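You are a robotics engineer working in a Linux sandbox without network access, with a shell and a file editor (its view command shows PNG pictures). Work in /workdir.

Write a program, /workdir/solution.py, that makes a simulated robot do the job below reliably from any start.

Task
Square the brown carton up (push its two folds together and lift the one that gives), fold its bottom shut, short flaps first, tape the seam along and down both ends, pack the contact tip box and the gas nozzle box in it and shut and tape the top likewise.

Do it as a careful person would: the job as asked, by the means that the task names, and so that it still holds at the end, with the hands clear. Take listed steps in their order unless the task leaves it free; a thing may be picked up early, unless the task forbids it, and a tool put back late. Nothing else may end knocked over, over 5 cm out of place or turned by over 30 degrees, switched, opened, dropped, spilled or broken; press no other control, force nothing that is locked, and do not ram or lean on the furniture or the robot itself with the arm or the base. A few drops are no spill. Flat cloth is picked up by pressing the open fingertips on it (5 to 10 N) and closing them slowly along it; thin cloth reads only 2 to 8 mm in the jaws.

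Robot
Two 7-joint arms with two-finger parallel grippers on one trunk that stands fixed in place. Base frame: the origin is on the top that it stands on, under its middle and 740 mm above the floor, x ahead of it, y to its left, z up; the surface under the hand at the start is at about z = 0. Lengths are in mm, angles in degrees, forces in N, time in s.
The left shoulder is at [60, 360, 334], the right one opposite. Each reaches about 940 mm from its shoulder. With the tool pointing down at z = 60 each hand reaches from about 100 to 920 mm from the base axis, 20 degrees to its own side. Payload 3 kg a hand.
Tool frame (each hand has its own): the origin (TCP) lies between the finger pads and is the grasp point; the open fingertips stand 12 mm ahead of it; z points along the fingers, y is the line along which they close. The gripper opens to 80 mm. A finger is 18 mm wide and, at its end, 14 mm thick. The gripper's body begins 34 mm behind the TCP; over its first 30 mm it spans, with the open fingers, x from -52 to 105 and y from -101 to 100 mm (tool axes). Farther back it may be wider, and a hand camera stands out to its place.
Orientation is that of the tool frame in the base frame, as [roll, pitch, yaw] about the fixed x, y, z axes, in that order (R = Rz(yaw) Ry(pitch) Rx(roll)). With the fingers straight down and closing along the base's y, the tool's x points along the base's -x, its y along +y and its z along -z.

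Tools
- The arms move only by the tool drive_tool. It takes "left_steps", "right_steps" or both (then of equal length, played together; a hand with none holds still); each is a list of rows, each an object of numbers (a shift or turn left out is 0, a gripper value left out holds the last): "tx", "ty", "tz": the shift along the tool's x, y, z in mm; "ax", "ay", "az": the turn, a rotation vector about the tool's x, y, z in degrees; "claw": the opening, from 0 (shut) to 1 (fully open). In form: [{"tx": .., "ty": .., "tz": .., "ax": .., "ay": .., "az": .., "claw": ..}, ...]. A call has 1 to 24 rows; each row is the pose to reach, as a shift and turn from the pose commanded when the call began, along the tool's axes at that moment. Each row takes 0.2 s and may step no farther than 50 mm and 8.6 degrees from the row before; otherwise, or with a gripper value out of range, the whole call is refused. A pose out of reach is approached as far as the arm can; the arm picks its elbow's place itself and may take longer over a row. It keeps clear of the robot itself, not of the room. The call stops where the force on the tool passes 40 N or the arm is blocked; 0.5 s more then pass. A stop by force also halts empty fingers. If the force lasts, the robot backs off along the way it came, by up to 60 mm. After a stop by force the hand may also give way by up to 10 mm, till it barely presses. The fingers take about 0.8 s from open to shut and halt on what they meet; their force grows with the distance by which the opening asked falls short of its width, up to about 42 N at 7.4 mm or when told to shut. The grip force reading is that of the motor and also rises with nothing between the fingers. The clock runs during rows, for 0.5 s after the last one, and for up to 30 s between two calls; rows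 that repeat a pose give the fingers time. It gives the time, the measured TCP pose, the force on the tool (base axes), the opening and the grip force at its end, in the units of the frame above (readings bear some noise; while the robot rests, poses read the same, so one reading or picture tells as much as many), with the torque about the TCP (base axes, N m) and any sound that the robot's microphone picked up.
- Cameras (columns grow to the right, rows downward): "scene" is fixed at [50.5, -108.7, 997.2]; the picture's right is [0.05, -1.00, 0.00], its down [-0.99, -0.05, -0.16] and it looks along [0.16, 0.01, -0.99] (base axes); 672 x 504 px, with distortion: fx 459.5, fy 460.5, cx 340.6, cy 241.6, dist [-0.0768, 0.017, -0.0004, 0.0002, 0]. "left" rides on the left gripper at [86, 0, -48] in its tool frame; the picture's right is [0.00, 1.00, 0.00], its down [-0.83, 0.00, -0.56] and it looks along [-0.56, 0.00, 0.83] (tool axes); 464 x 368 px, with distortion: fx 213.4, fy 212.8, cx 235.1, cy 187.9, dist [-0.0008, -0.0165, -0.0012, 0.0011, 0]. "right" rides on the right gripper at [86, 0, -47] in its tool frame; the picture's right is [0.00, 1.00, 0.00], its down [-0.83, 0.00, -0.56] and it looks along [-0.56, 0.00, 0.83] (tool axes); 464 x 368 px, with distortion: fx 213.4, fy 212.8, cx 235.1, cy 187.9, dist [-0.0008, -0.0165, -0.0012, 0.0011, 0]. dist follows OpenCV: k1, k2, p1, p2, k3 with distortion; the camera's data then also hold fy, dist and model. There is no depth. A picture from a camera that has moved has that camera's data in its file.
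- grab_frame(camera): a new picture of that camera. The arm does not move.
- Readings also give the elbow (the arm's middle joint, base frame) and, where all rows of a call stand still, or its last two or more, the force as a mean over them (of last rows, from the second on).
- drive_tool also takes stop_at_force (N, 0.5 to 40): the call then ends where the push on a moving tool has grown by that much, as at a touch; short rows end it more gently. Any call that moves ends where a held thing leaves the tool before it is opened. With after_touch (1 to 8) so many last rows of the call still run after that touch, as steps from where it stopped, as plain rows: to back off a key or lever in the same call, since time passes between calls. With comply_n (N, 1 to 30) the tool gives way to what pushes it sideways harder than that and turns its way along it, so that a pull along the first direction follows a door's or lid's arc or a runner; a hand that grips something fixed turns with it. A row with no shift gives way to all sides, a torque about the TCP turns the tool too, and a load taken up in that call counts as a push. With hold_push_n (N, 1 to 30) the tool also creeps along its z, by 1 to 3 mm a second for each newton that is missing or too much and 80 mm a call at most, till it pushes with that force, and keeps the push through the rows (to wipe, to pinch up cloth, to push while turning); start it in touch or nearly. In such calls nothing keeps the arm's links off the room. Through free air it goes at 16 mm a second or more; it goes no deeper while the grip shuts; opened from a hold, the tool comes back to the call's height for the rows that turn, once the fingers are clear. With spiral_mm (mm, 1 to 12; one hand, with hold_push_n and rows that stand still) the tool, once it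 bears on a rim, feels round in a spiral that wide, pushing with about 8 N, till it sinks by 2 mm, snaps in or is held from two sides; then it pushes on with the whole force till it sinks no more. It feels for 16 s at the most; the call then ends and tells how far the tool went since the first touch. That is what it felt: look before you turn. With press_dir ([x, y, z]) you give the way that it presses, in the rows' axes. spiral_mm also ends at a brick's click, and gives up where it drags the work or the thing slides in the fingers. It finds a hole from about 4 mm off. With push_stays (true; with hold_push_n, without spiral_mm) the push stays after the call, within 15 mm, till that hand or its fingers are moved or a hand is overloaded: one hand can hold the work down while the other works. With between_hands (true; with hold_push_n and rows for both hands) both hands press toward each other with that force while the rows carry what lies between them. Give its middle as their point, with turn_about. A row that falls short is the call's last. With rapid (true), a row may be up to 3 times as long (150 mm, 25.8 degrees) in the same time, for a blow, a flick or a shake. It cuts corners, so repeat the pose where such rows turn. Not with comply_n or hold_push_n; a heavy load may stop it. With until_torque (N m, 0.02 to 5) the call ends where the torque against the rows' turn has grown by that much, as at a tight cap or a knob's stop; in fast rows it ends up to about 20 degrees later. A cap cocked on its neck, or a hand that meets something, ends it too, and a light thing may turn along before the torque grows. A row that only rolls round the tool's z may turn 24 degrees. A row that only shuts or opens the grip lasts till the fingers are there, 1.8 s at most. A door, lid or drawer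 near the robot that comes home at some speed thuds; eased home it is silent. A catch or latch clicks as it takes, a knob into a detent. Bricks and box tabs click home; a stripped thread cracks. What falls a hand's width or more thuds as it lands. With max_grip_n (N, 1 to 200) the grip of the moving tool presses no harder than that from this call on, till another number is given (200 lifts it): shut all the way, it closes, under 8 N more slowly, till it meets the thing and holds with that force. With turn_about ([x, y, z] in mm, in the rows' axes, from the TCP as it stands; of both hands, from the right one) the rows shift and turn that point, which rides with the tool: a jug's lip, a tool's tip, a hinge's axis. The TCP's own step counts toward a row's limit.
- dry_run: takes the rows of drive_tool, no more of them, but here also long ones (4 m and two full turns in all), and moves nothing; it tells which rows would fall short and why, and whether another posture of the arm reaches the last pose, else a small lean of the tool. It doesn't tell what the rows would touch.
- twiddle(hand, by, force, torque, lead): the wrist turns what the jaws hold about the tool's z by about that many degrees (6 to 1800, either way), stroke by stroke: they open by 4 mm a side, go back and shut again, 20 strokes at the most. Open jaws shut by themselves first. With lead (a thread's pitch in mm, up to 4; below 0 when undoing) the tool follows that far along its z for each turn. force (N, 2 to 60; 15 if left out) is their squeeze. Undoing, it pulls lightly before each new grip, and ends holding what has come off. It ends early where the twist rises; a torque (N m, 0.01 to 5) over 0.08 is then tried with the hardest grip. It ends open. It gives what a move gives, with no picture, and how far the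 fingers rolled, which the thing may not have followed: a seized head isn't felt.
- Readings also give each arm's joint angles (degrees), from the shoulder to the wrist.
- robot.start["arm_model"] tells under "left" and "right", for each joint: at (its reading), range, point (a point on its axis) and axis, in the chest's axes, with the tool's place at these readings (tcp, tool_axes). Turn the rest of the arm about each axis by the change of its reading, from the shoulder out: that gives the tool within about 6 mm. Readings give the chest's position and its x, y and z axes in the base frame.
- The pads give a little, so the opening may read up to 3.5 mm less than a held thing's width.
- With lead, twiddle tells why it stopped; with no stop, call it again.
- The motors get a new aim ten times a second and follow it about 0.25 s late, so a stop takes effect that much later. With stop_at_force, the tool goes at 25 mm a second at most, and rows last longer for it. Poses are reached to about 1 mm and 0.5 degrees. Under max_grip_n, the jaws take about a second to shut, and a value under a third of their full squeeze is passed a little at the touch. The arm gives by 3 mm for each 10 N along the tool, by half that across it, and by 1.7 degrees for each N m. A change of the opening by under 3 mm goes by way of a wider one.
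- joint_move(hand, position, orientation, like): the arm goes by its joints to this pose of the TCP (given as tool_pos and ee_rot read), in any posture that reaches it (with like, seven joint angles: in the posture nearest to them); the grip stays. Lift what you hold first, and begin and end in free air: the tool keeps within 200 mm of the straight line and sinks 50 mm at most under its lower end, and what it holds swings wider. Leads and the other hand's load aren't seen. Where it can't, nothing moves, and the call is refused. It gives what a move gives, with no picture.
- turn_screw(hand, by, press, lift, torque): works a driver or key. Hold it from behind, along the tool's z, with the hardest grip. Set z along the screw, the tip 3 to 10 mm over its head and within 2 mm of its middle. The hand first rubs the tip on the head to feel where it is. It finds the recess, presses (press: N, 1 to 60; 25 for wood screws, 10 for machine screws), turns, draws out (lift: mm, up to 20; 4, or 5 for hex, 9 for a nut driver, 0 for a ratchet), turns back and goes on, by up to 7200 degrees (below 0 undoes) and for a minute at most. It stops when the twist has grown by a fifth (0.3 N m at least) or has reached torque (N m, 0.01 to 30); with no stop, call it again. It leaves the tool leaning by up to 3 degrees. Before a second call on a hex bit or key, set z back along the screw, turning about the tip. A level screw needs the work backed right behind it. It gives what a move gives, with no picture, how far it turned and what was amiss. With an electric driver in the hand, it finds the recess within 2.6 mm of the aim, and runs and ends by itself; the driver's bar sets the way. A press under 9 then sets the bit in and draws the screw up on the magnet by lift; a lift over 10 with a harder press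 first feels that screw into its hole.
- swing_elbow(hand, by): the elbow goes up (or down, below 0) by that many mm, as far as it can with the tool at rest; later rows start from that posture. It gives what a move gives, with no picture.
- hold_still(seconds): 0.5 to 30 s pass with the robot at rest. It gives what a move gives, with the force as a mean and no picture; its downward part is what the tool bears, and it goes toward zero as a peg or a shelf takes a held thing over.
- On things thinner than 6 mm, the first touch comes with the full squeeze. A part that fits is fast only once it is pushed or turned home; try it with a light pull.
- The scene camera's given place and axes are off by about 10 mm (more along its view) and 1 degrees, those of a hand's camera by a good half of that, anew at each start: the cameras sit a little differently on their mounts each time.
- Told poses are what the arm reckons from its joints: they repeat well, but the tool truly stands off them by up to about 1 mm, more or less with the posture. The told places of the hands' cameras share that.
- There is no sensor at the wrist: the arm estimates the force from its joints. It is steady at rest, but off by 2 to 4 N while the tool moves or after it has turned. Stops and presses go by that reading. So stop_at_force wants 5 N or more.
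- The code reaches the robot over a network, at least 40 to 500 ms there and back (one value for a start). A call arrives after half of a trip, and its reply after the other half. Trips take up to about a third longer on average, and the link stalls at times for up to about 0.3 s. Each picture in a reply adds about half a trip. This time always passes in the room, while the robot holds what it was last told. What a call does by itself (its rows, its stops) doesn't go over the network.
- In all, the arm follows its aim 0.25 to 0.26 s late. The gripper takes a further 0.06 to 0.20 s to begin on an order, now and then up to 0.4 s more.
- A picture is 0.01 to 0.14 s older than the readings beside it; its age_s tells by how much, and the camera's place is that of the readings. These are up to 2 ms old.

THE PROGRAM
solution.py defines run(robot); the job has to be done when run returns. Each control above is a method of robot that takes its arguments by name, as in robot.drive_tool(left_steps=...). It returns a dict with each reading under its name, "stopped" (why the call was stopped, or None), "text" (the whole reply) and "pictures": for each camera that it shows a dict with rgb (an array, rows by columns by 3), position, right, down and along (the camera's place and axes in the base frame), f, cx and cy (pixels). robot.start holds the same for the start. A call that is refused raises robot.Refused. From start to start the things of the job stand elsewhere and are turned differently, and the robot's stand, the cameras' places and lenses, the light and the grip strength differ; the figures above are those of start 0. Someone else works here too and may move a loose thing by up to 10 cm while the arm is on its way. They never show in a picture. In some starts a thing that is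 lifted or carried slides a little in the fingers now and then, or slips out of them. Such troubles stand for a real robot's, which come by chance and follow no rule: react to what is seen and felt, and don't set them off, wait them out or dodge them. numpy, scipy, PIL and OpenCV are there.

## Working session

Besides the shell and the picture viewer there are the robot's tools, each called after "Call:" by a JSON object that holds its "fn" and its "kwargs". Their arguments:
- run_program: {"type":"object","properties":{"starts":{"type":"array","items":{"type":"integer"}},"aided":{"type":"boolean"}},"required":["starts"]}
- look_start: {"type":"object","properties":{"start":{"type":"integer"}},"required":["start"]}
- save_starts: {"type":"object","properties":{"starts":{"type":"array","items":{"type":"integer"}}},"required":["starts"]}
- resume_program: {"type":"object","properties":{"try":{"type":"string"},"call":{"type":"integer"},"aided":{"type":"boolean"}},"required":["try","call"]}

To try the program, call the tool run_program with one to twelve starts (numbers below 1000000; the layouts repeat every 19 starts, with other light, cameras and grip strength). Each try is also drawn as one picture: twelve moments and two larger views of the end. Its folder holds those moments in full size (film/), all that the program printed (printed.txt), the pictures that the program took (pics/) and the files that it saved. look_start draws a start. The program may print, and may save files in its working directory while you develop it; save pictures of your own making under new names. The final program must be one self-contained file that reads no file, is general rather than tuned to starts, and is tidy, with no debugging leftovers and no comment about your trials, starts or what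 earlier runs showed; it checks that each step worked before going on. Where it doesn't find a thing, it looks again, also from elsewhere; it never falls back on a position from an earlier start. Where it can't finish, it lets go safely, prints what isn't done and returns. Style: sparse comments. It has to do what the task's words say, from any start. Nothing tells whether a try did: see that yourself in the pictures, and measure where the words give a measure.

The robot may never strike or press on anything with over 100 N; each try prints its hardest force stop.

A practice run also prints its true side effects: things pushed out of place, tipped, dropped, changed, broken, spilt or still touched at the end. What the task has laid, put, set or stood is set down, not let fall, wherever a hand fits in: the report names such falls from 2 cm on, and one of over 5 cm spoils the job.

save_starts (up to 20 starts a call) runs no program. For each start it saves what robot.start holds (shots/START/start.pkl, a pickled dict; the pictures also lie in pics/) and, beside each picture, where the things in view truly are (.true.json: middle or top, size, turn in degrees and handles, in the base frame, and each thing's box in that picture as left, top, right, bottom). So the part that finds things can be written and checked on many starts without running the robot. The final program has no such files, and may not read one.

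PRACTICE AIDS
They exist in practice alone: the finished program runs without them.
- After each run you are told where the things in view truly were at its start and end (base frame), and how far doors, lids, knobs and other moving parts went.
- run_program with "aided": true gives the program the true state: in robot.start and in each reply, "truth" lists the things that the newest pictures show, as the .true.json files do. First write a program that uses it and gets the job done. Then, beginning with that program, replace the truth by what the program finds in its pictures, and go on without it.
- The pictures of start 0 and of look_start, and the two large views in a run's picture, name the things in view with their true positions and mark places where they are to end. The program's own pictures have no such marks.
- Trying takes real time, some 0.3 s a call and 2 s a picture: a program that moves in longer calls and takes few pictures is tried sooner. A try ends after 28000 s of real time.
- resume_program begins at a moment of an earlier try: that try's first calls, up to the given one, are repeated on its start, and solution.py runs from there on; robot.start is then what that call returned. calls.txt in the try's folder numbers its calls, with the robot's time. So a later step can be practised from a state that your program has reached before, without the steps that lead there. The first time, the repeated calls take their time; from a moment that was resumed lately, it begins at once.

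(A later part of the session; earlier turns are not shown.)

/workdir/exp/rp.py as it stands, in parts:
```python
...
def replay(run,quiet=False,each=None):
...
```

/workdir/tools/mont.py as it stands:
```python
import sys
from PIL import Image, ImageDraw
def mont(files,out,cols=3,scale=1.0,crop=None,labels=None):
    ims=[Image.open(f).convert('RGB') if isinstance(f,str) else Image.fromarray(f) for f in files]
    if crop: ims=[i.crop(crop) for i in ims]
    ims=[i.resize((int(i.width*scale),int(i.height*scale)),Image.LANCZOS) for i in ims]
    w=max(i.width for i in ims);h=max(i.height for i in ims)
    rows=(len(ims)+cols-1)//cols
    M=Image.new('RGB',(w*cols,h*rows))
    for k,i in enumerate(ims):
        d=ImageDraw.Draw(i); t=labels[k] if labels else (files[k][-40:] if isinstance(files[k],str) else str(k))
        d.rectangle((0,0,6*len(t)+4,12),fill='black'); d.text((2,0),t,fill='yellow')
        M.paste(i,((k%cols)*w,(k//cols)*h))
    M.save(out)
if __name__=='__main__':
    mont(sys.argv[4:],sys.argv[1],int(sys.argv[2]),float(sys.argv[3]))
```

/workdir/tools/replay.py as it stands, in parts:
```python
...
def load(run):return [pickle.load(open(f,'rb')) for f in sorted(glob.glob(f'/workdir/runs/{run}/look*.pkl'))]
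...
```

```bash
cd /workdir; sed -n 1,270p src/e_job.py
```

```text
# ---------------------------------------------------------------- the job

TIP = (0, 0, 12)
UPRIGHT = np.array([[-1, 0, 0, 0], [0, 0, 1, 0], [0, 1, 0, 0], [0, 0, 0, 1.]])
ROLLER = (141, -50, 29)
GUN_BALLS = np.array([(33, 7, 29, 60), (95, -30, 29, 36), (140, -48, 29, 30), (-90, -18, 29, 22), (-135, -18, 29, 22)], float)
OPENING = {GUN: 55, BOXES[0]: 71, BOXES[1]: 61}
SKEWS = [rz(t) for t in (0, 12, -12)], [rx(r) @ rz(t) for r in (0, 10, -10) for t in (0, 12, -12, 24, -24)]


def arc(angle, bite=None):
    """A flap's free edge (inward, up) from its crease, pressed in a little while it stands steep."""
    r = 71 - (np.interp(angle, [0, 45, 70], [4.5, 1, 0]) if bite is None else bite)
    return r * sin(angle) - 2 * cos(angle) * (angle > 0), r * cos(angle) + 2 * sin(angle)


def gun_at(F, x, z, lean):
    """The tape gun with its roller's middle at (x, z) over the seam, set to be drawn toward -x."""
    return F @ tr(x, 0, z) @ rz(180) @ UPRIGHT @ rz(-lean) @ tr(-141, 50, -29)


def about(T, turn):
    return tr(T[:3, 3]) @ turn @ tr(-T[:3, 3])


def raised(T, dz):
    return tr(0, 0, dz) @ T


class Job(Eyes):
    def __init__(self, robot):
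        super().__init__(robot)
        self.held, self.hold, self.home = {}, {}, {}
        self.sink, self.trim = 0, np.zeros(3)

    def rest(self, arm):
        if np.abs(self.joints(arm) - REST).max() > 15:
            self.enter({arm: REST})

    def back_off(self):
        """Lifts hands that are low, after a move that went wrong."""
        for arm in ARMS:
            T = self.pose(arm)
            if T[2, 3] < 260:
                self.aim[arm] = T
                self.drive(**{arm: [T @ tr(0, 0, -25), raised(T @ tr(0, 0, -25), 80)]}, step=15)

    def still(self, name, *cameras):
        """A check: looks at a thing again, and tells whether it is about where it was."""
        def check():
            before = self.at[name]
            return self.spot(name, *cameras) and all(np.less(gap(before, self.at[name]), (10, 6)))
        return check

    def settle(self, arm, depth):
        """A check: sets `sink` so that the hand, now bearing on something, is held back by that depth."""
        def check():
            self.sink += np.clip(depth - self.lag(arm)[2], -4, 4)
            return True
        return check

    # ---- carrying

    def pick_script(self, name, arm, hold, skew):
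        """The jaws may come at the thing askew; it turns square to them as they shut."""
        T, self.target = self.at[name] @ about(hold, skew) @ hold, name

        def gripped():
            self.held[arm], self.hold[arm] = name, hold
            if self.holding(arm):
                self.home.setdefault(name, self.at[name])
                del self.things[name]
                self.set_load(arm)
                return True
        return [{arm: T @ tr(0, 0, -62), 'claw': OPENING[name]}, self.still(name, arm), {arm: T @ tr(0, 0, -32), 'step': 15},
                {arm: T, 'step': 5}, {arm: T, 'claw': 0, 'dwell': 4}, gripped,
                {arm: raised(T, 20), 'step': 7}, {arm: raised(T, 62), 'step': 20}]

    def set_load(self, arm):
        name = self.held[arm]
        length, width, height = SIZE[name]
        B = GUN_BALLS if name == GUN else np.array([(s * length / 4, 0, height / 2, 28) for s in (1, -1)])
        self.load[arm] = np.c_[carry(inv(self.hold[arm]), B[:, :3]), B[:, 3]]

    def holding(self, arm):
        return abs(self.width(arm) - (22 if self.held[arm] == GUN else SIZE[self.held[arm]][1])) < 7

    def release(self, arm, opening):
        self.grip(arm, opening, dwell=3)
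        self.held.pop(arm, None)
        self.load[arm] = []

    def picks(self, name, arms, holds):
        arms = sorted(arms, key=lambda a: abs(np.linalg.norm((self.at[name][:3, 3] - shoulder(a))[:2]) - 480))
        return [(name, a, h, s) for h in holds for s in SKEWS[name == GUN] for a in arms]

    def take(self, name, arms, holds):
        """Picks a thing up with the best of these arms and holds."""
        for _ in range(5):
            for arm in ARMS:
                if np.linalg.norm(self.aim[arm][:3, 3] - self.at[name][:3, 3]) > 220 or arm not in arms:
                    self.rest(arm)
            done = self.perform(self.pick_script, self.picks(name, arms, holds), 7)
            if done and self.holding(done[1]):
                return done[1]
            for arm in list(self.held):
                self.release(arm, OPENING[name])
            if not self.spot(name, *ARMS):
                self.back_off()
                self.search(name)
        raise Trouble(f'could not pick up the {name}')

    def put_script(self, arm, spot):
        name, T = self.held.get(arm), spot @ self.hold[arm]

        def let_go():
            self.release(arm, self.width(arm) + 24)
            self.note(name, spot)
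            return True
        return [{arm: raised(T, 62)}, lambda: self.check_hold(arm), {arm: raised(T, 18), 'step': 20},
                {arm: raised(T, -1), 'step': 4, 'stop_at_force': 12}, let_go, {arm: T @ tr(0, 0, -62), 'step': 20}]

    def check_hold(self, arm):
        """Whether the hand still has its thing; measures how that lies in it."""
        if not self.holding(arm):
            return False
        self.hold[arm] = self.spot_hold(arm, self.held[arm], self.hold[arm])
        self.set_load(arm)
        return True

    def put(self, arm, spots):
        """Sets the held thing down on the best of these spots; False if it was lost on the way."""
        name = self.held[arm]
        if self.perform(self.put_script, [(arm, s) for s in spots], 9):
            return True
        self.release(arm, 80)
        self.back_off()
        self.search(name)
        return False

    def box_holds(self, name):
        return [rz(yaw) @ down([x, 0, SIZE[name][2] - 9], 0, tilt)
                for x, tilt in ((0, 0), (0, 15), (0, -12), (15, 30), (20, 45)) for yaw in (0, 180)]

    def gun_holds(self):
        return [down([x, -18, 30], yaw, tilt) for x, yaw, tilt in
                ((-45, 180, 12), (-45, 180, 3), (-45, 180, 22), (-47, 180, 35), (-50, 180, -5), (-52, 0, 5), (-62, 0, 15))]

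    # ---- making room

    def in_way(self, name, pose):
        """Whether a thing there would stand where the carton is drawn along or worked on."""
        corners = carry(pose, outline(name))
        sweep = [mix(self.at[CARTON], self.opening_place(), s) for s in np.linspace(.1, 1, 6)]
        return to_box(corners, tr(290, 55), [140, 405, 50]).min() < 0 or to_box(corners, self.work, [104, 74, 50]).min() < 85 or \
            min(to_box(corners, T, [170, 117, 50]).min() for T in sweep) < 10

    def spare_spots(self, name, arms, xs, ys, yaws):
        """Vacant places out of the way, the roomiest and handiest first."""
        points, found = self.obstacles(name), []
        for spot in (place(x, y, yaw) for x in xs for y in ys for yaw in yaws):
            room = to_box(points, spot, np.array(SIZE[name]) / 2).min()
            if room > 30 and self.on_bench(spot[:3, 3], 60) and not self.in_way(name, spot):
                awkward = min(abs(np.linalg.norm(spot[:2, 3] - shoulder(a)[:2]) - 500) for a in arms)
                found.append((max(awkward, 120) / 3 - min(room, 75), spot))
        return [spot @ rz(turn) for _, spot in sorted(found, key=lambda f: f[0])[:14] for turn in (0, 180)]

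    def shift(self, name, arms, holds, spots):
        """Moves a thing to one of the spots, with an arm and a hold that suit both ends of the way."""
        for arm in ARMS:
            self.rest(arm)
        found = []
        for hold, arm in ((h, a) for h in holds for a in arms):
            worth = self.select(self.pick_script, self.picks(name, [arm], [hold]), 9)[1]
            if worth > -2:
                ways = [(T @ hold,) for T in spots]
                worth = min(worth, self.select(lambda T: [{arm: raised(T, 62)}, {arm: [T, T @ tr(0, 0, -62)]}], ways, 9)[1])
            found.append((worth, arm, hold))
            if worth > 9:
                break
        found.sort(key=lambda f: -f[0])
        best, arm, _ = found[0]
        return self.put(self.take(name, [arm], [h for w, a, h in found if a == arm and w > best - 4]), spots)

    def plan_work(self):
        """Picks the work place, and the hold on the gun, with which the left arm tapes the upright carton best."""
        strokes = ((170, -30, 95), (170, -30, 95), (111, -41, 95), (100, 12, 80), (-85, 10, 30), (-113, -41, 22), (-160, -41, 65))
        found = []
        for x in np.minimum((300, 280, 265, 250), self.edge - 82):
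            for k, hold in enumerate(self.gun_holds()[:3]):
                F = place(x + 8, 95, 90) @ tr(0, 0, RIM['upright'])
                rows = rows_of({'left': [gun_at(F, *s) @ hold for s in strokes]}, 30, 9)['left']
                found.append((min(12, max(self.options('left', rows, False)[0], default=-99)) + x / 12 - k / 10, x, k))
        _, x, k = max(found)
        self.work, self.tape_holds = place(x, 110, 90), [self.gun_holds()[k], self.gun_holds()[0]]

    def clear_bench(self):
        for name in sorted(BOXES, key=lambda n: -self.at[n][0, 3]):
            for _ in range(3):
                if self.in_way(name, self.at[name]):
                    spots = self.spare_spots(name, ARMS, range(95, 601, 25), range(-480, 481, 40), (0, 90))
                    self.shift(name, ARMS, self.box_holds(name), spots)

    def pass_gun(self):
        """Brings a tape gun that lies on the right to where the left hand can take it."""
        for _ in range(3):
            if self.at[GUN][1, 3] > 0:
                return
            spots = self.spare_spots(GUN, ['right'], range(400, 601, 20), range(220, 441, 20), (90, 70, 110))
            self.shift(GUN, ['right'], self.gun_holds(), spots)
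        raise Trouble('could not bring the tape gun over')

    def return_gun(self):
        for _ in range(3):
            self.spot(GUN, *ARMS)
            home = self.home[GUN]
            if all(np.less(gap(self.at[GUN], home), (41, 25))):
                return
            self.shift(GUN, ['left' if home[1, 3] > 0 else 'right'], self.gun_holds(), self.near(home))
        raise Trouble('could not put the tape gun back')

    @staticmethod
    def near(T):
        return [T] + [T @ place(r * cos(a), r * sin(a), turn) for r, turns in ((18, (0,)), (30, (0, 16, -16)))
                      for turn in turns for a in (90, -90, 45, -45, 0, 180)]

    # ---- squaring

    def opening_place(self):
        side = np.sign(heading(self.at[CARTON]))
        return place(min(297, self.edge - 65), -25 * side, 99 * side)

    def drag_way(self, goal):
        """The way for the flat carton that keeps it farthest from everything else."""
        start, points = self.at[CARTON], self.obstacles(CARTON)
        room = lambda T: to_box(points, T, [170, 117, 500]).clip(None, 25)
        had = np.minimum(room(start), room(goal))
        best = (np.inf, None)
        for k in range(60):
            via = mix(start, goal, self.rng.uniform(.2, .8)) @ place(*self.rng.normal(0, [1.5 * k, 1.5 * k, k / 2]))
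            way = [mix(a, b, s) for a, b in ((start, via), (via, goal)) for s in np.linspace(.2, 1, 5)]
            cost = max((had - room(T)).max() for T in way) + (gap(start, via)[0] + gap(via, goal)[0]) / 15
            if cost < best[0] and self.on_bench(via[:3, 3], 50):
                best = (cost, via)
        return [T for T in (best[1], goal) if T is not None]

    def drag_script(self, way, arm, x, y, yaw):
        at = lambda T, z: T @ tr(x, y, z - self.sink) @ ry(-2 * (x < -30)) @ down([0, 0, 0], yaw, 0, TIP)
        start, self.target = self.at[CARTON], CARTON
        way = [mix(a, b, s) for a, b in zip([start] + way, way) for s in (.5, 1)]
        return [{arm: at(start, 150), 'claw': 80}, self.still(CARTON, arm, 'scene'), {arm: at(start, 28), 'step': 25},
                {arm: at(start, 11), 'step': 4}, self.settle(arm, 3), {arm: at(start, 11)}, self.settle(arm, 3),
                {arm: [at(T, 11) for T in way], 'step': 10, 'turn': 3}, {arm: at(way[-1], 130), 'step': 25}]

    def fetch_carton(self):
        for _ in range(5):
            goal = self.opening_place()
            miss = np.abs(self.at[CARTON][:2, 3] - goal[:2, 3])
            if miss[0] < 12 and miss[1] < 30 and gap(goal, self.at[CARTON])[1] < 6:
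                return
            self.sink, way = 0, self.drag_way(goal)
            arms = sorted(ARMS, key=lambda a: SIDE[a] * self.at[CARTON][1, 3])
            self.rest(arms[1])
            variants = [(way, arms[0], x, y, yaw) for y in (0, 40, -40) for x in (30, 70, -80, 110, -110)
                        for yaw in (90, -90, 45, -45, 135, -135, 0, 180)]
            if self.perform(self.drag_script, variants):
                self.note(CARTON, goal)
            self.watch()
        raise Trouble('could not draw the flat carton to the middle')
```

```bash
cd /workdir; sed -n 271,499p src/e_job.py
```

```text
    def square_script(self, tube):
        """One hand stops a fold while the other presses the far fold toward it and carries it up and over."""
        flat, self.target = self.at[CARTON] @ tr(-70), CARTON
        lifter = 'left' if heading(flat) > 0 else 'right'
        stopper = OTHER[lifter]
        far = lambda C, x, z: C @ down([x, 0, z], 180, 8, (-9, 0, 12))
        near = lambda C, x, z, tilt=3: C @ down([x, 0, z + 18 * sin(tilt)], 0, -tilt, (-9, 0, 12))
        over = lambda a, dz=0: far(tube, 98.5 + 140 * cos(a), dz + 2 + 139 * sin(a))
        swing = []
        for a, squeeze, tilt, z in ((2, 19, 3, 2), (6, 19, 3, 2), (12, 16, 3, 2), (20, 12, 3, 2.5), (30, 9, 5, 3), (45, 7, 10, 3.5),
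                                    (60, 5, 17, 3.5), (72, 4, 24, 4), (84, 3, 33, 7), (96, 2, 38, 11)):
            C = mix(flat, tube, min(1, 1 - cos(a)))
            swing.append({lifter: far(C, 98.5 + 140 * cos(a) + 2 * sin(a) - squeeze / 2, 2 + 139 * sin(a)),
                          stopper: near(C, squeeze / 2 - 100 - 3 * sin(a), z, tilt), 'step': 6, 'turn': 2})
        return [{lifter: far(flat, 258, 100), stopper: near(flat, -118, 100), 'claw': 60}, self.still(CARTON, *ARMS),
                {lifter: far(flat, 256, 22), stopper: near(flat, -116, 16), 'step': 25},
                {lifter: far(flat, 255, 7), stopper: near(flat, -115, 2.5), 'step': 4},
                {lifter: far(flat, 238, 7), stopper: near(flat, -100, 2), 'step': 4}, *swing,
                {lifter: over(102, -2), stopper: near(tube, -118, 14, 38), 'step': 4},
                {stopper: [near(tube, -155, 25, 35), near(tube, -185, 90, 25)], 'step': 15},
                {lifter: [over(a) for a in (112, 122, 128)], 'step': 8},
                {lifter: over(138), 'step': 3, 'stop_at_force': 15},
                {lifter: [over(a, (135 - a) / 2) for a in (125, 110, 90)] + [over(85, 60)], 'step': 8}]

    def square(self):
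        for _ in range(4):
            self.fetch_carton()
            side = np.sign(heading(self.at[CARTON]))
            x = self.opening_place()[0, 3]
            done = self.perform(self.square_script, [(place(x, y * side, 90 * side),) for y in (45, 25)])
            if done:
                self.stance, self.bottom = 'lying', -side
                self.note(CARTON, place(*done[0][:2, 3], 90))
                self.watch()
                return
            self.back_off()
            self.watch()
        raise Trouble('could not square the carton')

    # ---- turning over

    def roll_script(self, angle, grip, roll, lean):
        """Both hands take the carton by its ends and carry it to the work place, rolling it about its length."""
        shares, self.target = np.linspace(0, 1, 1 + int(abs(angle)) // 15), CARTON
        a = abs(angle) * shares
        if angle == 180:
            high = np.maximum(74 * sin(a) + np.maximum(116 * cos(a), -50 * cos(a)), np.interp(a, [0, 90, 130, 180], [0, 118, 100, 0]))
        else:
            high = 74 * cos(a) + 116 * sin(a)
        high[1:-1] += 12

        def hand(arm, i, out):
            s, turn = shares[i], angle * shares[i]
            T = tr(30 * sin(180 * s), 0, high[i]) @ mix(self.at[CARTON], self.work, s) @ rx(turn) @ tr(0, 0, grip) @ rx(roll)
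            tilt = -15 * cos(roll + turn) - lean * sin(roll + turn)
            return T @ rz(90 - 90 * SIDE[arm]) @ tr(104 + out + 9 * abs(sin(tilt))) @ ry(tilt - 90) @ tr(0, 0, -12)
        hands = lambda rows, out, **more: dict({arm: [hand(arm, i, out) for i in rows] for arm in ARMS}, **more)
        return [dict({arm: hand(arm, 0, 35) for arm in ARMS}, claw=40), self.still(CARTON, 'scene'), hands([0], 6, step=20),
                hands([0], -3.5, step=3), hands(range(1, len(a) - 1), -3.5, step=15, turn=5),
                hands([-1], -3.5, step=6, turn=3), hands([-1], 4, step=4), hands([-1], 35, step=20)]

    def slide_script(self, arm, x, yaw):
        """Presses on both long flaps and slides the carton back to the work place."""
        start, self.target = self.at[CARTON], CARTON
        at = lambda T, z: T @ down([x, 0, RIM[self.stance] + z], yaw, 0, TIP)
        via = tr(0, -min(60, 4 * gap(start, self.work)[1])) @ mix(start, self.work, .6)
        return [{arm: at(start, 100), 'claw': 80}, {arm: at(start, 55), 'step': 20}, {arm: at(start, 14), 'step': 8},
                {arm: at(start, -1), 'step': 4}, {arm: [at(via, -1), at(self.work, -1)], 'step': 8, 'turn': 2},
                {arm: [at(self.work, 40), at(self.work, 100)], 'step': 15}]

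    def centre(self, off):
        """Brings the carton back to the work place if it is more than that far from it."""
        for _ in range(3):
            if any(np.greater(gap(self.at[CARTON], self.work), (off, off / 3))):
                self.rest('left')
                if self.perform(self.slide_script, [('right', x, yaw) for x in (0, -40, 40) for yaw in (0, 180)]):
                    self.note(CARTON, self.work)
                self.watch()

    def turn_over(self):
        angle = 90 * self.bottom if self.stance == 'lying' else 180
        grip, rolls = {-90: (40, (-30, -20)), 90: (35, (-135, -125)), 180: (-13, (-165, -180))}[angle]
        variants = [(angle, grip, roll, lean) for roll in rolls for lean in (15, 25)]
        for _ in range(3):
            if angle == 180:
                self.centre(15)
            if self.perform(self.roll_script, variants):
                self.stance, self.flaps = 'upright' if angle == 180 else 'bottom up', np.zeros(4)
                self.note(CARTON, self.work)
                self.watch()
                return
            self.watch()
        raise Trouble('could not turn the carton over')

    # ---- flaps

    def rim(self):
        self.target = CARTON
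        return self.at[CARTON] @ tr(0, 0, RIM[self.stance])

    def short_script(self, end, arm, side):
        def at(*a):
            inward, up = arc(*a)
            return self.rim() @ down([end * (102 - inward), side * 33, up - 4], -90 * side, 0, TIP)
        return [{arm: at(0, -35), 'claw': 0}, self.still(CARTON, OTHER[arm], 'scene'), {arm: at(0, -3), 'step': 20}, {arm: at(0), 'step': 3},
                {arm: [at(a) for a in (10, 20, 30, 45, 60, 75, 90, 104)], 'step': 7},
                {arm: [at(80, 0), at(55, -5), at(35, -55)], 'step': 15}]

    def long_pose(self, side, x, tilts, angle, bite=None, out=0):
        inward, up = arc(angle, bite)
        tilt = np.interp(angle, [0, 52, 90], tilts)
        return self.rim() @ down([x, side * (72 - inward + out), up + 3 * sin(tilt)], -90 * side, -tilt, TIP)

    def first_long_script(self, side, arm):
        """One hand keeps both short flaps down till the long flap that the other folds has caught them."""
        holder = OTHER[arm]
        hold = lambda z, x=0: self.rim() @ down([x * SIDE[holder], -side * 37, z], 90 * side, 0, TIP)
        at = lambda *a: self.long_pose(side, 55 * SIDE[arm], (22, 55, 25), *a)
        return [{holder: hold(105), arm: at(0, -40, 70), 'claw': {holder: 80, arm: 0}},
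                {holder: hold(45), 'step': 20}, {holder: hold(-2), 'step': 6},
                {arm: [at(0, -20), at(0, -3)], 'step': 20}, {arm: at(0), 'step': 3},
                {arm: [at(a) for a in (10, 20, 30, 41, 52)], 'step': 5},
                {holder: [hold(105), hold(130, 190)], 'step': 25},
                {arm: [at(a) for a in (62, 75, 90)], 'step': 7},
                {arm: [at(70, 0), at(45, -5), at(25, -50)], 'step': 15}]

    def second_long_script(self, side, arm, tilt):
        at = lambda *a: self.long_pose(side, 0, (tilt,) * 3, *a)
        return [{arm: at(0, -35), 'claw': 0}, self.still(CARTON, OTHER[arm], 'scene'), {arm: at(0, -3), 'step': 20}, {arm: at(0), 'step': 3},
                {arm: [at(a) for a in (10, 20, 30, 45, 60, 75, 90)], 'step': 7},
                {arm: [at(70, 0), at(45, -5), at(25, -50)], 'step': 15}]

    def fold(self):
        """Creases the flaps, each till it stays bent: the short ones, then the long ones."""
        for _ in range(9):
            f = self.flaps
            if f[:2].min() < 30:
                end = 1 if f[0] < 30 else -1
                done = self.perform(self.short_script, [(end, a, s) for a in ('right', 'left') for s in (-1, 1)])
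                f[(1 - end) // 2] = 60 * bool(done)
            elif f[2:].max() < 22:
                done = self.perform(self.first_long_script, [(s, a) for s in (-1, 1) for a in ARMS])
                if done:
                    f[2 + (1 - done[0]) // 2] = 40
            elif f[2:].min() < 22:
                side = 1 if f[2] < 22 else -1
                done = self.perform(self.second_long_script, [(side, a, t) for a in ('right', 'left') for t in (10, 25)])
                f[2 + (1 - side) // 2] = 40 * bool(done)
            else:
                return
            if not done:
                self.back_off()
            self.watch()
        raise Trouble('could not fold the flaps')

    # ---- taping

    def feel(self, axis, sign, depth):
        """A check: shifts the roller's way so that it is held back by that depth where it bears now."""
        def check():
            roller = carry(inv(self.hold['left']), ROLLER)
            held = (carry(self.pose('left'), roller) - carry(self.aim['left'], roller)) @ self.rim()[:3, axis]
            self.trim[axis] += sign * np.clip(sign * held - depth, -5, 5)
            return self.holding('left')
        return check

    def tape_script(self, x, tilt):
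        """The left hand draws the gun up one end, along the seam and down the other; the right holds the carton."""
        F = self.rim()
        gun = lambda *a: gun_at(F @ tr(self.trim), *a) @ self.hold['left']
        seam = lambda x, z: F @ down([x, 0, z + 4.5], 0, -tilt, TIP)
        flap = lambda y, z: F @ down([x, y, z + 7], 90, 52, TIP)
        aside = lambda x, y, back, yaw, lean: F @ tr(x, y, 38) @ ry(-back) @ down([0, 0, 0], yaw, lean, TIP)
        check = lambda: self.check_hold('left')
        first, top, last = self.feel(0, 1, 5), self.feel(2, 1, 3), self.feel(0, -1, 2.8)
        return [{'left': gun(170, -30, 95), 'right': seam(-45, 100)}, check, {'right': seam(-45, 55), 'step': 20, 'claw': 80},
                {'right': seam(-45, 22), 'step': 8}, {'right': seam(-45, 8), 'step': 4, 'claw': 56},
                {'right': seam(-45, -4), 'step': 3, 'claw': 40},
                {'left': gun(128, -41, 95), 'step': 12}, {'left': gun(111.5, -41, 95), 'step': 3}, first,
                {'left': gun(111.5, -41, 95)}, first, {'left': [gun(111.5, -40, 95), gun(111.5, 0, 95)], 'step': 5},
                {'left': [gun(104 + 7.5 * cos(a), 2 + 11 * sin(a), 95 - a / 6) for a in (0, 30, 60, 90)], 'step': 3},
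                {'left': gun(88, 11.5, 80), 'step': 4}, top, {'left': gun(70, 11.5, 80), 'step': 6},
                {'right': [seam(-50, 12), aside(-75, 10, 35, 10, 5), aside(-85, 40, 25, 80, 25), flap(57, 35)], 'step': 20},
                {'right': flap(57, 10), 'step': 12, 'claw': 80}, {'right': flap(57, -4), 'step': 4}, check,
                {'left': [gun(30, 11, 70), gun(-85, 9.5, 30)], 'step': 8, 'turn': 3}, check,
                {'left': [gun(-104 - 9.5 * cos(a), 2 + 8.5 * sin(a), 22) for a in (90, 60, 30, 0)] + [gun(-113.5, -8, 22)], 'step': 3},
                last, {'left': gun(-113.5, -14, 22), 'step': 3}, last, {'left': gun(-113.5, -41, 22), 'step': 5},
                {'left': gun(-142, -41, 22), 'step': 6}, {'left': gun(-155, 50, 50), 'step': 20}, {'right': flap(70, 80), 'step': 20}]

    def tape(self):
        for _ in range(3):
            self.centre(15)
            self.take(GUN, ['left'], self.tape_holds)
            self.trim = np.zeros(3)
            origin = self.at[GUN]
            home = self.home[GUN]
            if home[1, 3] > 0:
                origin = home if self.stance == 'upright' else tr(0, max(0, 470 - home[1, 3])) @ home
            done = self.perform(self.tape_script, [(x, tilt) for tilt in (27, 35) for x in (-10, 10)], 9)
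            if not done:
                self.back_off()
            self.flaps[:] = 90
            self.rest('right')
            self.put('left', self.near(origin))
            self.watch()
            if done:
                return
        raise Trouble('could not tape the seam')

    # ---- packing

    def pack_script(self, arm, x, yaw):
        T = self.rim() @ down([x, 0, 0], yaw)
        return [{arm: raised(T, 125)}, lambda: self.check_hold(arm), {arm: raised(T, 45), 'step': 12},
                lambda: self.release(arm, self.width(arm) + 14) or True, {arm: raised(T, 125), 'step': 20}]

    def pack(self):
        for name, x in zip(BOXES, (-40, 40)):
            arm = self.take(name, ARMS, self.box_holds(name))
            self.rest(OTHER[arm])
            self.perform(self.pack_script, [(arm, x, yaw) for yaw in (90, -90)])
        self.watch()

    def steps(self):
        return [('find the things', self.survey), ('choose the work place', self.plan_work),
                ('bring the tape gun over', self.pass_gun), ('make room', self.clear_bench),
                ('square the carton', self.square), ('stand it bottom up', self.turn_over), ('fold the bottom', self.fold),
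                ('tape the bottom', self.tape), ('stand it upright', self.turn_over), ('pack the boxes', self.pack),
                ('fold the top', self.fold), ('tape the top', self.tape), ('put the tape gun back', self.return_gun)]
```

```bash
cd /workdir; cat tools/dev.py tools/replay.py exp/rp.py exp/all.py exp/sv.py; cat solution.py; ls exp runs
```

```text
"""dev harness: loads src/*.py into one namespace, adds logging and truth"""
import sys,glob,os,time,threading,pickle
for _f in sorted(glob.glob('/workdir/src/[a-z]_*.py')): exec(compile(open(_f).read(),_f,'exec'))
np.set_printoptions(precision=1,suppress=True,linewidth=200)
def guard(sec):
    def bite(): print('WATCHDOG',flush=True);os._exit(3)
    t=threading.Timer(sec,bite);t.daemon=True;t.start()
def log(s,arms,tag=''):
    r=s.now
    for a in arms:
        print(f"{r['time']:.0f} {tag}{a[0]} p{np.round(r[a+'_tool_pos']).astype(int)} lag{s.lag(a)} {gap(s.pose(a),s.aim[a])[1]:.1f}d F{np.round(s.force(a)).astype(int)} w{s.width(a):.0f} q{np.round(s.joints(a)).astype(int)}",(r['stopped'] or '')[:95],*[f'{k}:{v}' for k,v in r.items() if not k.startswith(('left','right','chest','time','text','stop','truth','pictures'))])
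def patch():
    d0=Arms.drive;s0=Arms.swing;c0=Arms.select
    def drive(s,*a,**k):
        ok=d0(s,*a,**k);log(s,[x for x in ARMS if x in k],'' if ok else 'FAIL ');return ok
    def swing(s,arm,A,B):
        n=s.now;ok=s0(s,arm,A,B)
        if not ok:log(s,[arm],f'swing want{B.round()} ')
        return ok
    def select(s,write,v,*a):
        t=time.time();r=c0(s,write,v,*a);P=r[2]
        if write.__name__ not in('view_script','<lambda>'):print(' >',write.__name__,[x for x in r[0] or() if not isinstance(x,(np.ndarray,list))],'%.0f'%r[1],*([] if P is None else [f"{a[0]}{p[0].round().astype(int)} m{leeway(p).min():.0f} c{s.clearance(a,p,True,len(P)==1).min():.0f}" for a,p in P.items()]),'%.1fs'%(time.time()-t))
        return r
    Arms.drive,Arms.swing,Arms.select=drive,swing,select
class Truth:
    def __init__(s,robot):s.robot=robot;s.t={}
    def __call__(s,*cams,show=True):
        new={}
        for c in cams or('scene',):
            r=s.robot.grab_frame(camera=c)
            new.update({t['name'].replace('brown carton','c').replace(' flap','').replace('bottom','bot'):t for t in r.get('truth',[])})
        s.t=new
        if show:
            o=[f"{n[2:]}={t['now']:.0f}" for n,t in sorted(new.items()) if 'now' in t and(abs(t['now'])>.6) and n not in('c back wall','c right wall')]
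            K=s.K()
            if K is not None:o.append(f"K{K[:3,3].round()} x{K[:3,0].round(2).tolist()} y{K[:3,1].round(2).tolist()}")
            o+=[str(t) for n,t in new.items() if 'tape' in n and 'gun' not in n]
            print('   T:','; '.join(o))
        return new
    def K(s):
        """square carton's frame (centre of the walls) from the parts in view"""
        M={'c':(0,0,-72),'c back wall':(0,0,72),'c left wall':(-102,0,0),'c right wall':(102,0,0)};A=[];B=[]
        for n,p in M.items():
            if n in s.t:A.append(p);B.append(s.t[n]['centre'])
        for w,p in(('front',(0,45.5,-72)),('back',(0,45.5,72)),('left',(-102,41.5,0)),('right',(102,41.5,0))):
            for e,k in(('top',1),('bot',-1)):
                if f'c {w} {e}' in s.t:A.append(np.array(p)*[1,k,1]);B.append(s.t[f'c {w} {e}']['pivot'])
        if len(A)<3:return None
        A=np.array(A,float);B=np.array(B,float);R=Rotation.align_vectors(B-B.mean(0),A-A.mean(0))[0].as_matrix()
        T=np.eye(4);T[:3,:3]=R;T[:3,3]=B.mean(0)-R@A.mean(0);return T
class Fake:
    """kinematic stand-in for the robot"""
    class Refused(Exception):pass
    def __init__(s,n=7):
        s.start=pickle.load(open(f'/workdir/shots/{n}/start.pkl','rb'));s.q={a:np.array(s.start[a+'_joint angles'],float) for a in ARMS};s.t=0;s.w={a:80 for a in ARMS}
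        s.T={a:frames(a,s.q[a])[7] for a in ARMS};s.start={**s.start,**s.out()}
    def out(s):
        r={'time':s.t,'stopped':None}
        for a in ARMS:
            T=frames(a,s.q[a])[7];r.update({a+'_tool_pos':T[:3,3],a+'_ee_rot':Rotation.from_matrix(T[:3,:3]).as_euler('xyz',degrees=True),a+'_joint angles':s.q[a],a+'_ft_force':[0,0,0],a+'_grip_width':s.w[a]})
        return r
    def joint_move(s,hand,position,orientation,like):
        s.t+=1.2+np.abs(s.q[hand]-like).max()/45;s.q[hand]=np.array(like);s.T[hand]=frames(hand,s.q[hand])[7];return s.out()
    def drive_tool(s,**k):
        for a in ARMS:
            rows=k.get(a+'_steps')
            if rows:
                path=[s.T[a]@tr(d['tx'],d['ty'],d['tz'])@rot([d['ax'],d['ay'],d['az']]) for d in rows];P=track(a,s.q[a],path)[0]
                if leeway(P).min()<1:print('!!! LIMIT',a,P[leeway(P).argmin()].round())
                s.q[a]=P[-1];s.T[a]=path[-1];n=len(rows)
                if 'claw' in rows[-1]:s.w[a]=rows[-1]['claw']*80
        s.t+=.7+.2*n;return s.out()
    def grab_frame(s,camera):return {}
    def hold_still(s,seconds):return s.out()
def hand_parts(w):
    P={'body':(tr(0,0,-46),[22,101,12]),'body2':(tr(0,0,-82),[30,101,26]),'block':(tr(-40,0,-61),[12,17,19]),'cam':(tr(92,0,-60)@ry(-34),[12,12,12]),
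       'stalk':(tr(57,0,-80)@ry(-25),[32,5,5]),'bump':(tr(-55,0,-126),[30,25,16])}
    for k in range(4):P[f'wrist{k}']=(tr(0,0,-135)@rz(22.5*k),[44,9,25]);P[f'link{k}']=(tr(0,0,-225)@rz(22.5*k),[51,10,65])
    for s in(1,-1):P[f'pad{s}']=(tr(0,s*(w/2+7),2),[9,7,10]);P[f'fin{s}']=(tr(0,s*(w/2+15),-21),[10,11,13])
    return P
def _pts(T,h):
    g=np.stack(np.meshgrid(*[np.linspace(-x,x,int(x/3)+2) for x in h]),-1).reshape(-1,3);return carry(T,g[(np.abs(g)>=np.array(h)-1e-6).any(1)])
def nearest(A,B,n=2):
    o=[]
    for a,(Ta,ha) in A.items():
        p=None
        for b,(Tb,hb) in B.items():
            if np.linalg.norm(Ta[:3,3]-Tb[:3,3])>np.linalg.norm(ha)+np.linalg.norm(hb)+40:continue
            if p is None:p=_pts(Ta,ha)
            o.append((round(float(to_box(p,Tb,np.array(hb)).min())),a,b))
    return sorted(o)[:n]
def hand_at(T,w,skip=()):return {k:(T@A,h) for k,(A,h) in hand_parts(w).items() if not k.startswith(skip)}
def carton_parts(F,short=(0,0),long=(0,0),foot=0):
    """F at long pivots; flaps: +x,-x / +y,-y"""
    P={}
    for k,s in enumerate((1,-1)):
        P[f'swall{s}']=(F@tr(102*s,0,-47.5),[2,72,43.5]);P[f'lwall{s}']=(F@tr(0,72*s,-45.5),[102,2,45.5])
        P[f'sflap{s}']=(F@tr(102*s,0,-4)@ry(-s*short[k])@tr(0,0,35.5),[2,67,35.5]);P[f'lflap{s}']=(F@tr(0,72*s,0)@rx(s*long[k])@tr(0,0,35.5),[100,2,35.5])
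    return P

class Spy:
    def __init__(s,r):s.r=r;s.start=r.start;s.Refused=r.Refused
    def __getattr__(s,n):
        f=getattr(s.r,n)
        def g(**k):
            try:return f(**k)
            except s.Refused as e:print('REFUSED',n,k.get('hand'),np.round(k.get('like',0)),e);raise
        return g
def true_hold(j,t,arm,hold):
    d=t(arm,show=False).get('red tape gun')
    if d is None:print('no gun');return hold
    G=j.pose(arm)@inv(hold);c,h=carry(inv(G),[d['centre'],d['handles'][0]]);v=c-h
    D=tr(c[0],0,c[2])@ry(-np.degrees(np.arctan2(v[2],v[0])));print('  gun slip',c,'%.0f deg'%np.degrees(np.arctan2(v[2],v[0])),h)
    return inv(D)@hold

sys.path.insert(0,'/workdir/tools')
from layouts import layout
GUNS={1:(110,537,165),9:(246,475,180),10:(246,475,180),14:(246,475,180)}
EDGE={1:355,4:355,7:440}
def flat_from(t):
    d=t['brown carton inside'];return place(*d['top'][:2],d['yaw'])@tr(70,39)
def prior(j,n):
    """room and first places from the saved truth"""
    o=layout(n%19)
    for b in BOXES:j.note(b,place(*o[b]['centre'][:2],o[b]['yaw']))
    j.note(CARTON,flat_from(o))
    j.note(GUN,place(*o[GUN]['centre'][:2],o[GUN]['yaw']) if GUN in o else place(*GUNS[n%19]))
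    j.clutter=np.zeros((0,3));j.edge=EDGE.get(n%19,430)
    if n%19 in(0,2,6,8,16):
        L=place(*o['leaflet']['centre'][:2],o['leaflet']['yaw']+90)
        j.room['leaflet']=(L@tr(0,0,128)@ry(36.2),np.array([5,210,160]));j.edge=750
        j.clutter=carry(L,[(x,y,0) for x in(-94,0) for y in range(-210,211,30)]);j.bounds=np.array([[-350,-735],[750,800.]])
    else:
        j.bounds=np.array([[-280,-800],[800,700.]]);j.room['leaflet']=(tr(-230,200,128),np.array([100,220,128]))
    j.work=place(min(300,j.edge-82),110,90)
class Blind(Job):
    """believes its own notes: for the kinematic stand-in"""
    def survey(s):prior(s,s.n)
    def spot(s,name,*c):s.note(name,s.at[name]);return True
    def search(s,name):pass
    def spot_hold(s,arm,name,hold):return hold
    def holding(s,arm):return True
    def settle(s,arm,d):return lambda:True
    def feel(s,*a):return lambda:True
class Aided(Job):
    """perceives through the truth, and keeps the pictures"""
    count=0
    def survey(s):prior(s,s.n)
    def shoot(s,what,cams,**more):
        pics,t={},{}
        for c in cams:
            r=s.robot.grab_frame(camera=c);pics[c]=r['pictures'][c];t.update({x['name']:x for x in r.get('truth',[])})
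        s.count+=1
        pickle.dump(dict(what=what,pics=pics,truth=t,now={k:v for k,v in s.now.items() if k not in('pictures','truth')},at=dict(s.at),stance=s.stance,flaps=s.flaps.copy(),bottom=s.bottom,hold=dict(s.hold),held=dict(s.held),**more),open(f'look{s.count:03d}.pkl','wb'))
        return t
    def spot(s,name,*cams):
        t=s.shoot(name,cams);p=true_pose(t,name,s)
        if p is None:print('   unseen',name);s.note(name,s.at[name]);return True
        s.note(name,p);print('   see',name,s.stance if name==CARTON else'',p[:2,3],'%.1f'%heading(p),s.flaps if name==CARTON else'',*[f"{k[13:]}={v['now']:.0f}" for k,v in t.items() if 'right wall' in k or 'left wall' in k])
        return True
    def search(s,name):s.spot(name,'scene',*ARMS)
    def spot_hold(s,arm,name,hold):
        d=s.shoot('hold',[arm]+(['scene'] if name==GUN else []),arm=arm).get(name)
        if d is None:print('   unseen',name);return hold
        G=s.pose(arm)@inv(hold)
        if name!=GUN:print('   slip',carry(inv(G),d['centre'])-[0,0,SIZE[name][2]/2]);return hold
        c,h=carry(inv(G),[d['centre'],d['handles'][0]]);v=c-h;a=np.degrees(np.arctan2(v[2],v[0]));print('   gun slip',c-[0,0,29],'%.0f deg'%a)
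        return inv(tr(c[0],0,c[2])@ry(-a)@tr(0,0,-29))@hold if abs(c[0])+abs(c[2]-29)+abs(a)>3 else hold
def true_pose(t,name,s):
    if name!=CARTON:return place(*t[name]['centre'][:2],t[name]['yaw']) if name in t else None
    if s.stance=='flat':return flat_from(t) if 'brown carton inside' in t else None
    T=Truth(None);T.t={k.replace('brown carton','c').replace(' flap','').replace('bottom','bot'):v for k,v in t.items()};K=T.K()
    if K is None:return None
    F=place(K[0,3],K[1,3],90+wrap(heading(K)-90,180))
    for k,v in t.items():
        if 'flap' in k and s.stance in RIM:
            p=carry(inv(F),v['pivot'])
            if p[2]>RIM[s.stance]-15:s.flaps[(0 if p[0]>0 else 1) if abs(p[0])>50 else(2 if p[1]>0 else 3)]=v['now']
    return F
def trial(robot,n,first=0,last=99,setup=None,limit=3000):
    if n is None:n=int(os.getcwd().split('start')[-1])
    if not isinstance(robot,Fake):sys.stdout=open('log.txt','w',buffering=1)
    guard(limit);patch();j=(Blind if isinstance(robot,Fake) else Aided)(Spy(robot));j.n=n
    if first:prior(j,n);j.plan_work()
    if setup:setup(j)
    for name,step in j.steps()[first:last]:
        print('=====',name,'%.0f'%j.now['time'],time.strftime('%X'),flush=True)
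        try:step()
        except Exception as e:
            import traceback;traceback.print_exc(file=sys.stdout);print('FAILED',name,repr(e),file=sys.__stdout__);break
    return j

def why(j,arm,P):
    """which ball and row has the least clearance"""
    c=j.clearance(arm,P,True,False);i=c.argmin();C,R=balls(arm,P[i],j.load[arm]);o=[]
    for n,b in list(j.room.items())+[(n,b) for n,bs in j.things.items() for b in bs]:
        d=to_box(C,*b)-R
        if n in j.things:d=d[:HAND]
        o.append((round(d.min()),n,int(d.argmin())))
    o.append((round(apart(C[9:],R[9:],*balls(arm,P[i],table=STUMP))-18),'stump',0))
    o.append((round((C[:HAND,2]-R[:HAND]).min()),'table',0))
    return f'{arm} row {i}/{len(P)} c{c.min():.0f} leeway {leeway(P).min():.0f} {sorted(o)[:2]}'
exec(open('/workdir/tools/dev.py').read())
from mont import mont
class Tape:
    """plays saved looks"""
    def __init__(s,d):s.d=d;s.start=d['now']
    def grab_frame(s,camera):return {'pictures':s.d['pics']}
def load(run):return [pickle.load(open(f,'rb')) for f in sorted(glob.glob(f'/workdir/runs/{run}/look*.pkl'))]
def use(e,d):e.robot.d=d;e.now=d['now']
def draw(v,parts,T,s=1,col=(255,0,255)):
    im=cv2.resize(np.asarray(v.picture['rgb'],'u1'),None,fx=s,fy=s,interpolation=cv2.INTER_CUBIC) if not isinstance(s,tuple) else s[0]
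    if isinstance(s,tuple):s=s[1]
    P=contour(v,parts,T)
    if len(P):
        for u in v.project(carry(T,P[:,:3]))[0]:cv2.circle(im,tuple(((u+.5)*s-.5).round().astype(int).tolist()),1 if s>1 else 0,col,-1)
    return im
def err(A,B,per=360):return '%5.1f %5.1f %5.1f'%(*(A[:2,3]-B[:2,3]),wrap(heading(A)-heading(B),per))
exec(open('/workdir/tools/replay.py').read())
def replay(run,quiet=False,each=None):
    D=load(run);e=Eyes(Tape(D[0]));rng=np.random.default_rng(0);o=[]
    for i,d in enumerate(D):
        use(e,d);name=d['what']
        if name in('hold','survey'):
            if each:each(e,i,d,None)
            continue
        e.stance,e.flaps=d['stance'],d['flaps'].copy();f=e.flaps.copy();p=true_pose(d['truth'],name,e);tf=e.flaps.copy();e.flaps=f
        if p is None:continue
        e.at[name]=p@place(*rng.normal(0,[15,15,4]));t0=time.time();ok=e.spot(name,*d['pics']);dt=time.time()-t0
        o.append(f"{i+1} {name[:3]} {e.stance[:2] if name==CARTON else ''} {''.join(c[0] for c in d['pics'])} {e.debug[0]:.2f} {e.debug[1]:.2f} "+(err(e.at[name],p) if ok else 'LOST'))
        if ok and name==CARTON and e.stance in RIM and len(d['pics'])==3:o[-1]+=f" {e.flap_angles().astype(int)} {tf.round().astype(int)}"
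        if each:each(e,i,d,p)
    if not quiet:print(run,'\n'.join(' | '.join(o[k:k+2]) for k in range(0,len(o),2)),'%.1fs'%dt,e.mounts.ravel())
    return e
if __name__=='__main__':
    for r in sys.argv[1:]:replay(r)
exec(open('/workdir/tools/dev.py').read())
guard(1500)
import traceback
for n in map(int,sys.argv[1].split(',')):
    f=Fake(n);j=Blind(f);j.n=n;o=[];t0=time.time()
    s0=Arms.select
    def select(s,write,v,*a):
        r=s0(s,write,v,*a)
        if write.__name__=='<lambda>':return r
        if write.__name__=='pick_script' and sys._getframe(2).f_code.co_name=='shift':return r
        if r[1]<2 and r[2]:o.append(str([why(s,a,P) for a,P in r[2].items()]))
        if write.__name__!='view_script' or r[1]<5:o.append('%s%s:%.0f'%(write.__name__[:-7],''.join(a[0] for a in(r[2] or'')),r[1]))
        return r
    j.select=lambda *a:select(j,*a)
    try:
        for name,step in j.steps():step();o.append('|')
    except Trouble as e:o.append('TROUBLE '+str(e))
    print(n,*o,'sim %.0f cpu %.0f'%(f.t,time.time()-t0),j.work[0,3],flush=True)
exec(open('/workdir/tools/replay.py').read())
ims=[]
for n in map(int,sys.argv[1].split(',')):
    D=load(f'044_start{n}');e=Eyes(Tape(D[0]));t={}
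    for d in D:t.update(d['truth'])
    t={**layout(n%19),**t}
    def lookout(k):use(e,D[k+1]);return e.look(*CAMERAS)
    e.lookout=lookout;e.search=lambda name:None
    f0=e.find;o=[]
    def find(name,*a):
        r=f0(name,*a);p=true_pose(t,name,e);o.append(f"{name[:3]} {e.debug[0]:.2f} {e.debug[1]:.2f} "+('LOST' if not r else err(e.at[name],p,180 if name in BOXES else 360) if p is not None else str(e.at[name][:2,3].round())+'%.0f'%heading(e.at[name])));e.chart=a[1];return r
    e.find=find;t0=time.time();e.survey()
    print(n,' | '.join(o),'%.1fs'%(time.time()-t0));L=e.debug[0]
    print('    edge',e.edge,e.bounds.ravel(),'leaf %.2f'%e.debug[1],err(L,place(*t['leaflet']['centre'][:2],t['leaflet']['yaw']+90)) if 'leaflet' in t else(L[:2,3],round(heading(L))),len(e.clutter),e.mounts.ravel())
    c=e.chart;im=np.dstack([c.evidence(k,0,0)*100+110 for k in('card','bench','blue')]).astype('u1').copy();P=lambda p:((p[...,:2]-c.low)/CELL)[...,::-1].astype('i4')
    for p in e.clutter:cv2.circle(im,P(p).tolist(),0,(255,255,255))
    for k,T in e.at.items():
        for part in e.shape(k):cv2.polylines(im,[P(carry(T,np.c_[part.plan,part.plan[:,0]*0]))],1,(0,0,0))
    cv2.polylines(im,[P(carry(L,[(-94,-210,0),(-94,210,0),(94,0,0)]))],1,(255,255,0));ims.append(im[::-1,::-1].copy())
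mont(ims,'v/a.png',4,1)
def run(robot):
    g={'__name__':'x'};exec(open('/workdir/exp/survey0.py').read(),g)
    import sys;sys.stdout=open('log.txt','w')
    g['go'](robot,0)
exp:
all.py
all.sh
b_arms_old.py
cls.py
col.py
e_job_old.py
fake.py
hold2.py
probe.py
rp.py
s1.py
s2.py
s3.py
s4.py
s5.py
s6.py
s7.py
s8.py
selfc.py
selfc2.py
survey0.py
sv.py
t1.py
t2.py
t3.py

runs:
002_start17
003_start17
004_start17
005_start17
006_start17
007_start9
008_start9
009_start9
010_start18
011_start7
012_start7
013_start7
014_start7
015_start7
016_start7
017_start7
018_start7
019_start7
020_start7
021_start7
022_start7
023_start7
024_start7
025_start7
026_start7
027_start7
028_start7
029_start7
030_start7
031_start7
032_start7
033_start7
034_start7
035_start7
036_start7
037_start2
037_start7
038_start10
038_start12
038_start14
038_start15
038_start18
038_start3
038_start5
038_start6
039_start0
039_start1
039_start13
039_start2
039_start7
040_start13
041_start13
042_start1
042_start13
042_start2
042_start7
043_start1
043_start13
043_start2
043_start7
044_start19
044_start20
044_start21
044_start22
044_start23
044_start25
044_start26
044_start27
044_start29
044_start30
044_start34
044_start35
```

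```bash
cd /workdir; cat > exp/gun1.py <<'E'
exec(open('/workdir/tools/replay.py').read())
for run in ('039_start13','039_start2','042_start13','042_start2','043_start13','043_start2','043_start1','043_start7'):
    D=load(run)
    print(run,[(i,d['what'][:4],''.join(c[0] for c in d['pics'])) for i,d in enumerate(D) if GUN in d['truth'] and (d['what']==GUN or d['what']=='hold')])
d=load('043_start2')
for x in d:
    if GUN in x['truth'] and x['what']==GUN: print(x['truth'][GUN]);break
for x in d:
    if GUN in x['truth'] and x['what']=='hold' and GUN in x['held'].values(): print(x['truth'][GUN]);break
E
python3 exp/gun1.py; tail -2 /tmp/all.txt
```

```text
039_start13 [(26, 'red ', 'l'), (27, 'hold', 'ls'), (28, 'hold', 'ls'), (29, 'hold', 'ls'), (30, 'hold', 'ls'), (31, 'hold', 'ls'), (33, 'red ', 'l')]
039_start2 [(0, 'red ', 'r'), (1, 'hold', 'rs'), (3, 'hold', 'l'), (5, 'hold', 'l'), (39, 'red ', 'l'), (40, 'hold', 'ls'), (41, 'hold', 'ls'), (42, 'hold', 'ls'), (43, 'hold', 'ls'), (44, 'hold', 'ls'), (45, 'hold', 'ls'), (46, 'hold', 'ls')]
042_start13 [(17, 'red ', 'l'), (18, 'hold', 'ls'), (19, 'hold', 'ls'), (20, 'hold', 'ls'), (22, 'red ', 'l'), (23, 'hold', 'ls'), (24, 'hold', 'ls'), (25, 'hold', 'ls'), (27, 'red ', 'l'), (28, 'hold', 'ls'), (29, 'hold', 'ls'), (30, 'hold', 'ls')]
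042_start2 [(0, 'red ', 'r'), (1, 'red ', 'slr'), (3, 'hold', 'l'), (5, 'hold', 'l'), (21, 'red ', 'l'), (22, 'hold', 'ls'), (23, 'hold', 'ls'), (24, 'hold', 'ls'), (26, 'red ', 'l'), (27, 'hold', 'ls'), (28, 'hold', 'ls'), (29, 'hold', 'ls'), (33, 'red ', 'l'), (34, 'hold', 'ls'), (35, 'hold', 'ls')]
043_start13 [(19, 'red ', 'l'), (20, 'hold', 'ls'), (21, 'hold', 'ls'), (22, 'hold', 'ls'), (23, 'hold', 'ls'), (32, 'hold', 'r'), (41, 'red ', 'l'), (42, 'hold', 'ls')]
043_start2 [(0, 'red ', 'r'), (1, 'hold', 'rs'), (3, 'hold', 'l'), (5, 'hold', 'l'), (19, 'red ', 'l'), (20, 'hold', 'ls'), (21, 'hold', 'ls'), (22, 'hold', 'ls'), (23, 'hold', 'ls'), (30, 'hold', 'l'), (39, 'red ', 'l'), (40, 'hold', 'ls'), (41, 'hold', 'ls'), (42, 'hold', 'ls'), (43, 'hold', 'ls'), (45, 'red ', 'lr'), (46, 'red ', 'r')]
043_start1 [(19, 'red ', 'l'), (20, 'red ', 'lr'), (21, 'red ', 'l'), (22, 'hold', 'ls')]
043_start7 []
{'name': 'red tape gun', 'centre': [134.0, -580.0, 29.0], 'size': [307.0, 125.0, 58.0], 'yaw': -11.0, 'tilt': 0, 'foot_top_z': [0.0, 58.0], 'handles': [[39.0, -579.0, 29.0]]}
{'name': 'red tape gun', 'centre': [520.0, 240.0, 91.0], 'size': [307.0, 125.0, 58.0], 'yaw': 90.0, 'tilt': 1, 'foot_top_z': [60.0, 121.0], 'handles': [[537.0, 147.0, 92.0]]}
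15 | | | pickr:14 putr:9 pickl:10 putl:14 | dragr:13 squarelr:6 | rolllr:12 | shortl:11 shortr:14 first_longlr:15 second_longr:13 | pickl:8 tapelr:15 putl:11 | rolllr:11 | pickr:9 packr:14 pickl:13 packl:9 | shortr:10 shortr:14 first_longlr:15 second_longr:13 | pickl:11 tapelr:14 putl:11 | | sim 741 cpu 40 300.0
17 | | | pickl:13 putl:14 pickr:10 putr:10 | dragr:12 squarelr:6 | rolllr:8 | shortl:11 shortr:14 first_longlr:15 second_longr:13 | pickl:9 tapelr:15 putl:14 | ["left row 29/30 c1 leeway 6 [(2, 'red tape gun', 17), (31, 'red tape gun', 16)]", "right row 27/30 c58 leeway 13 [(58, 'table', 0), (114, 'brown carton', 17)]"] rolllr:2 | pickr:9 packr:13 pickl:13 packl:9 | shortr:10 shortr:14 first_longlr:15 second_longr:13 | pickl:14 tapelr:14 putl:13 | | sim 721 cpu 35 300.0
```

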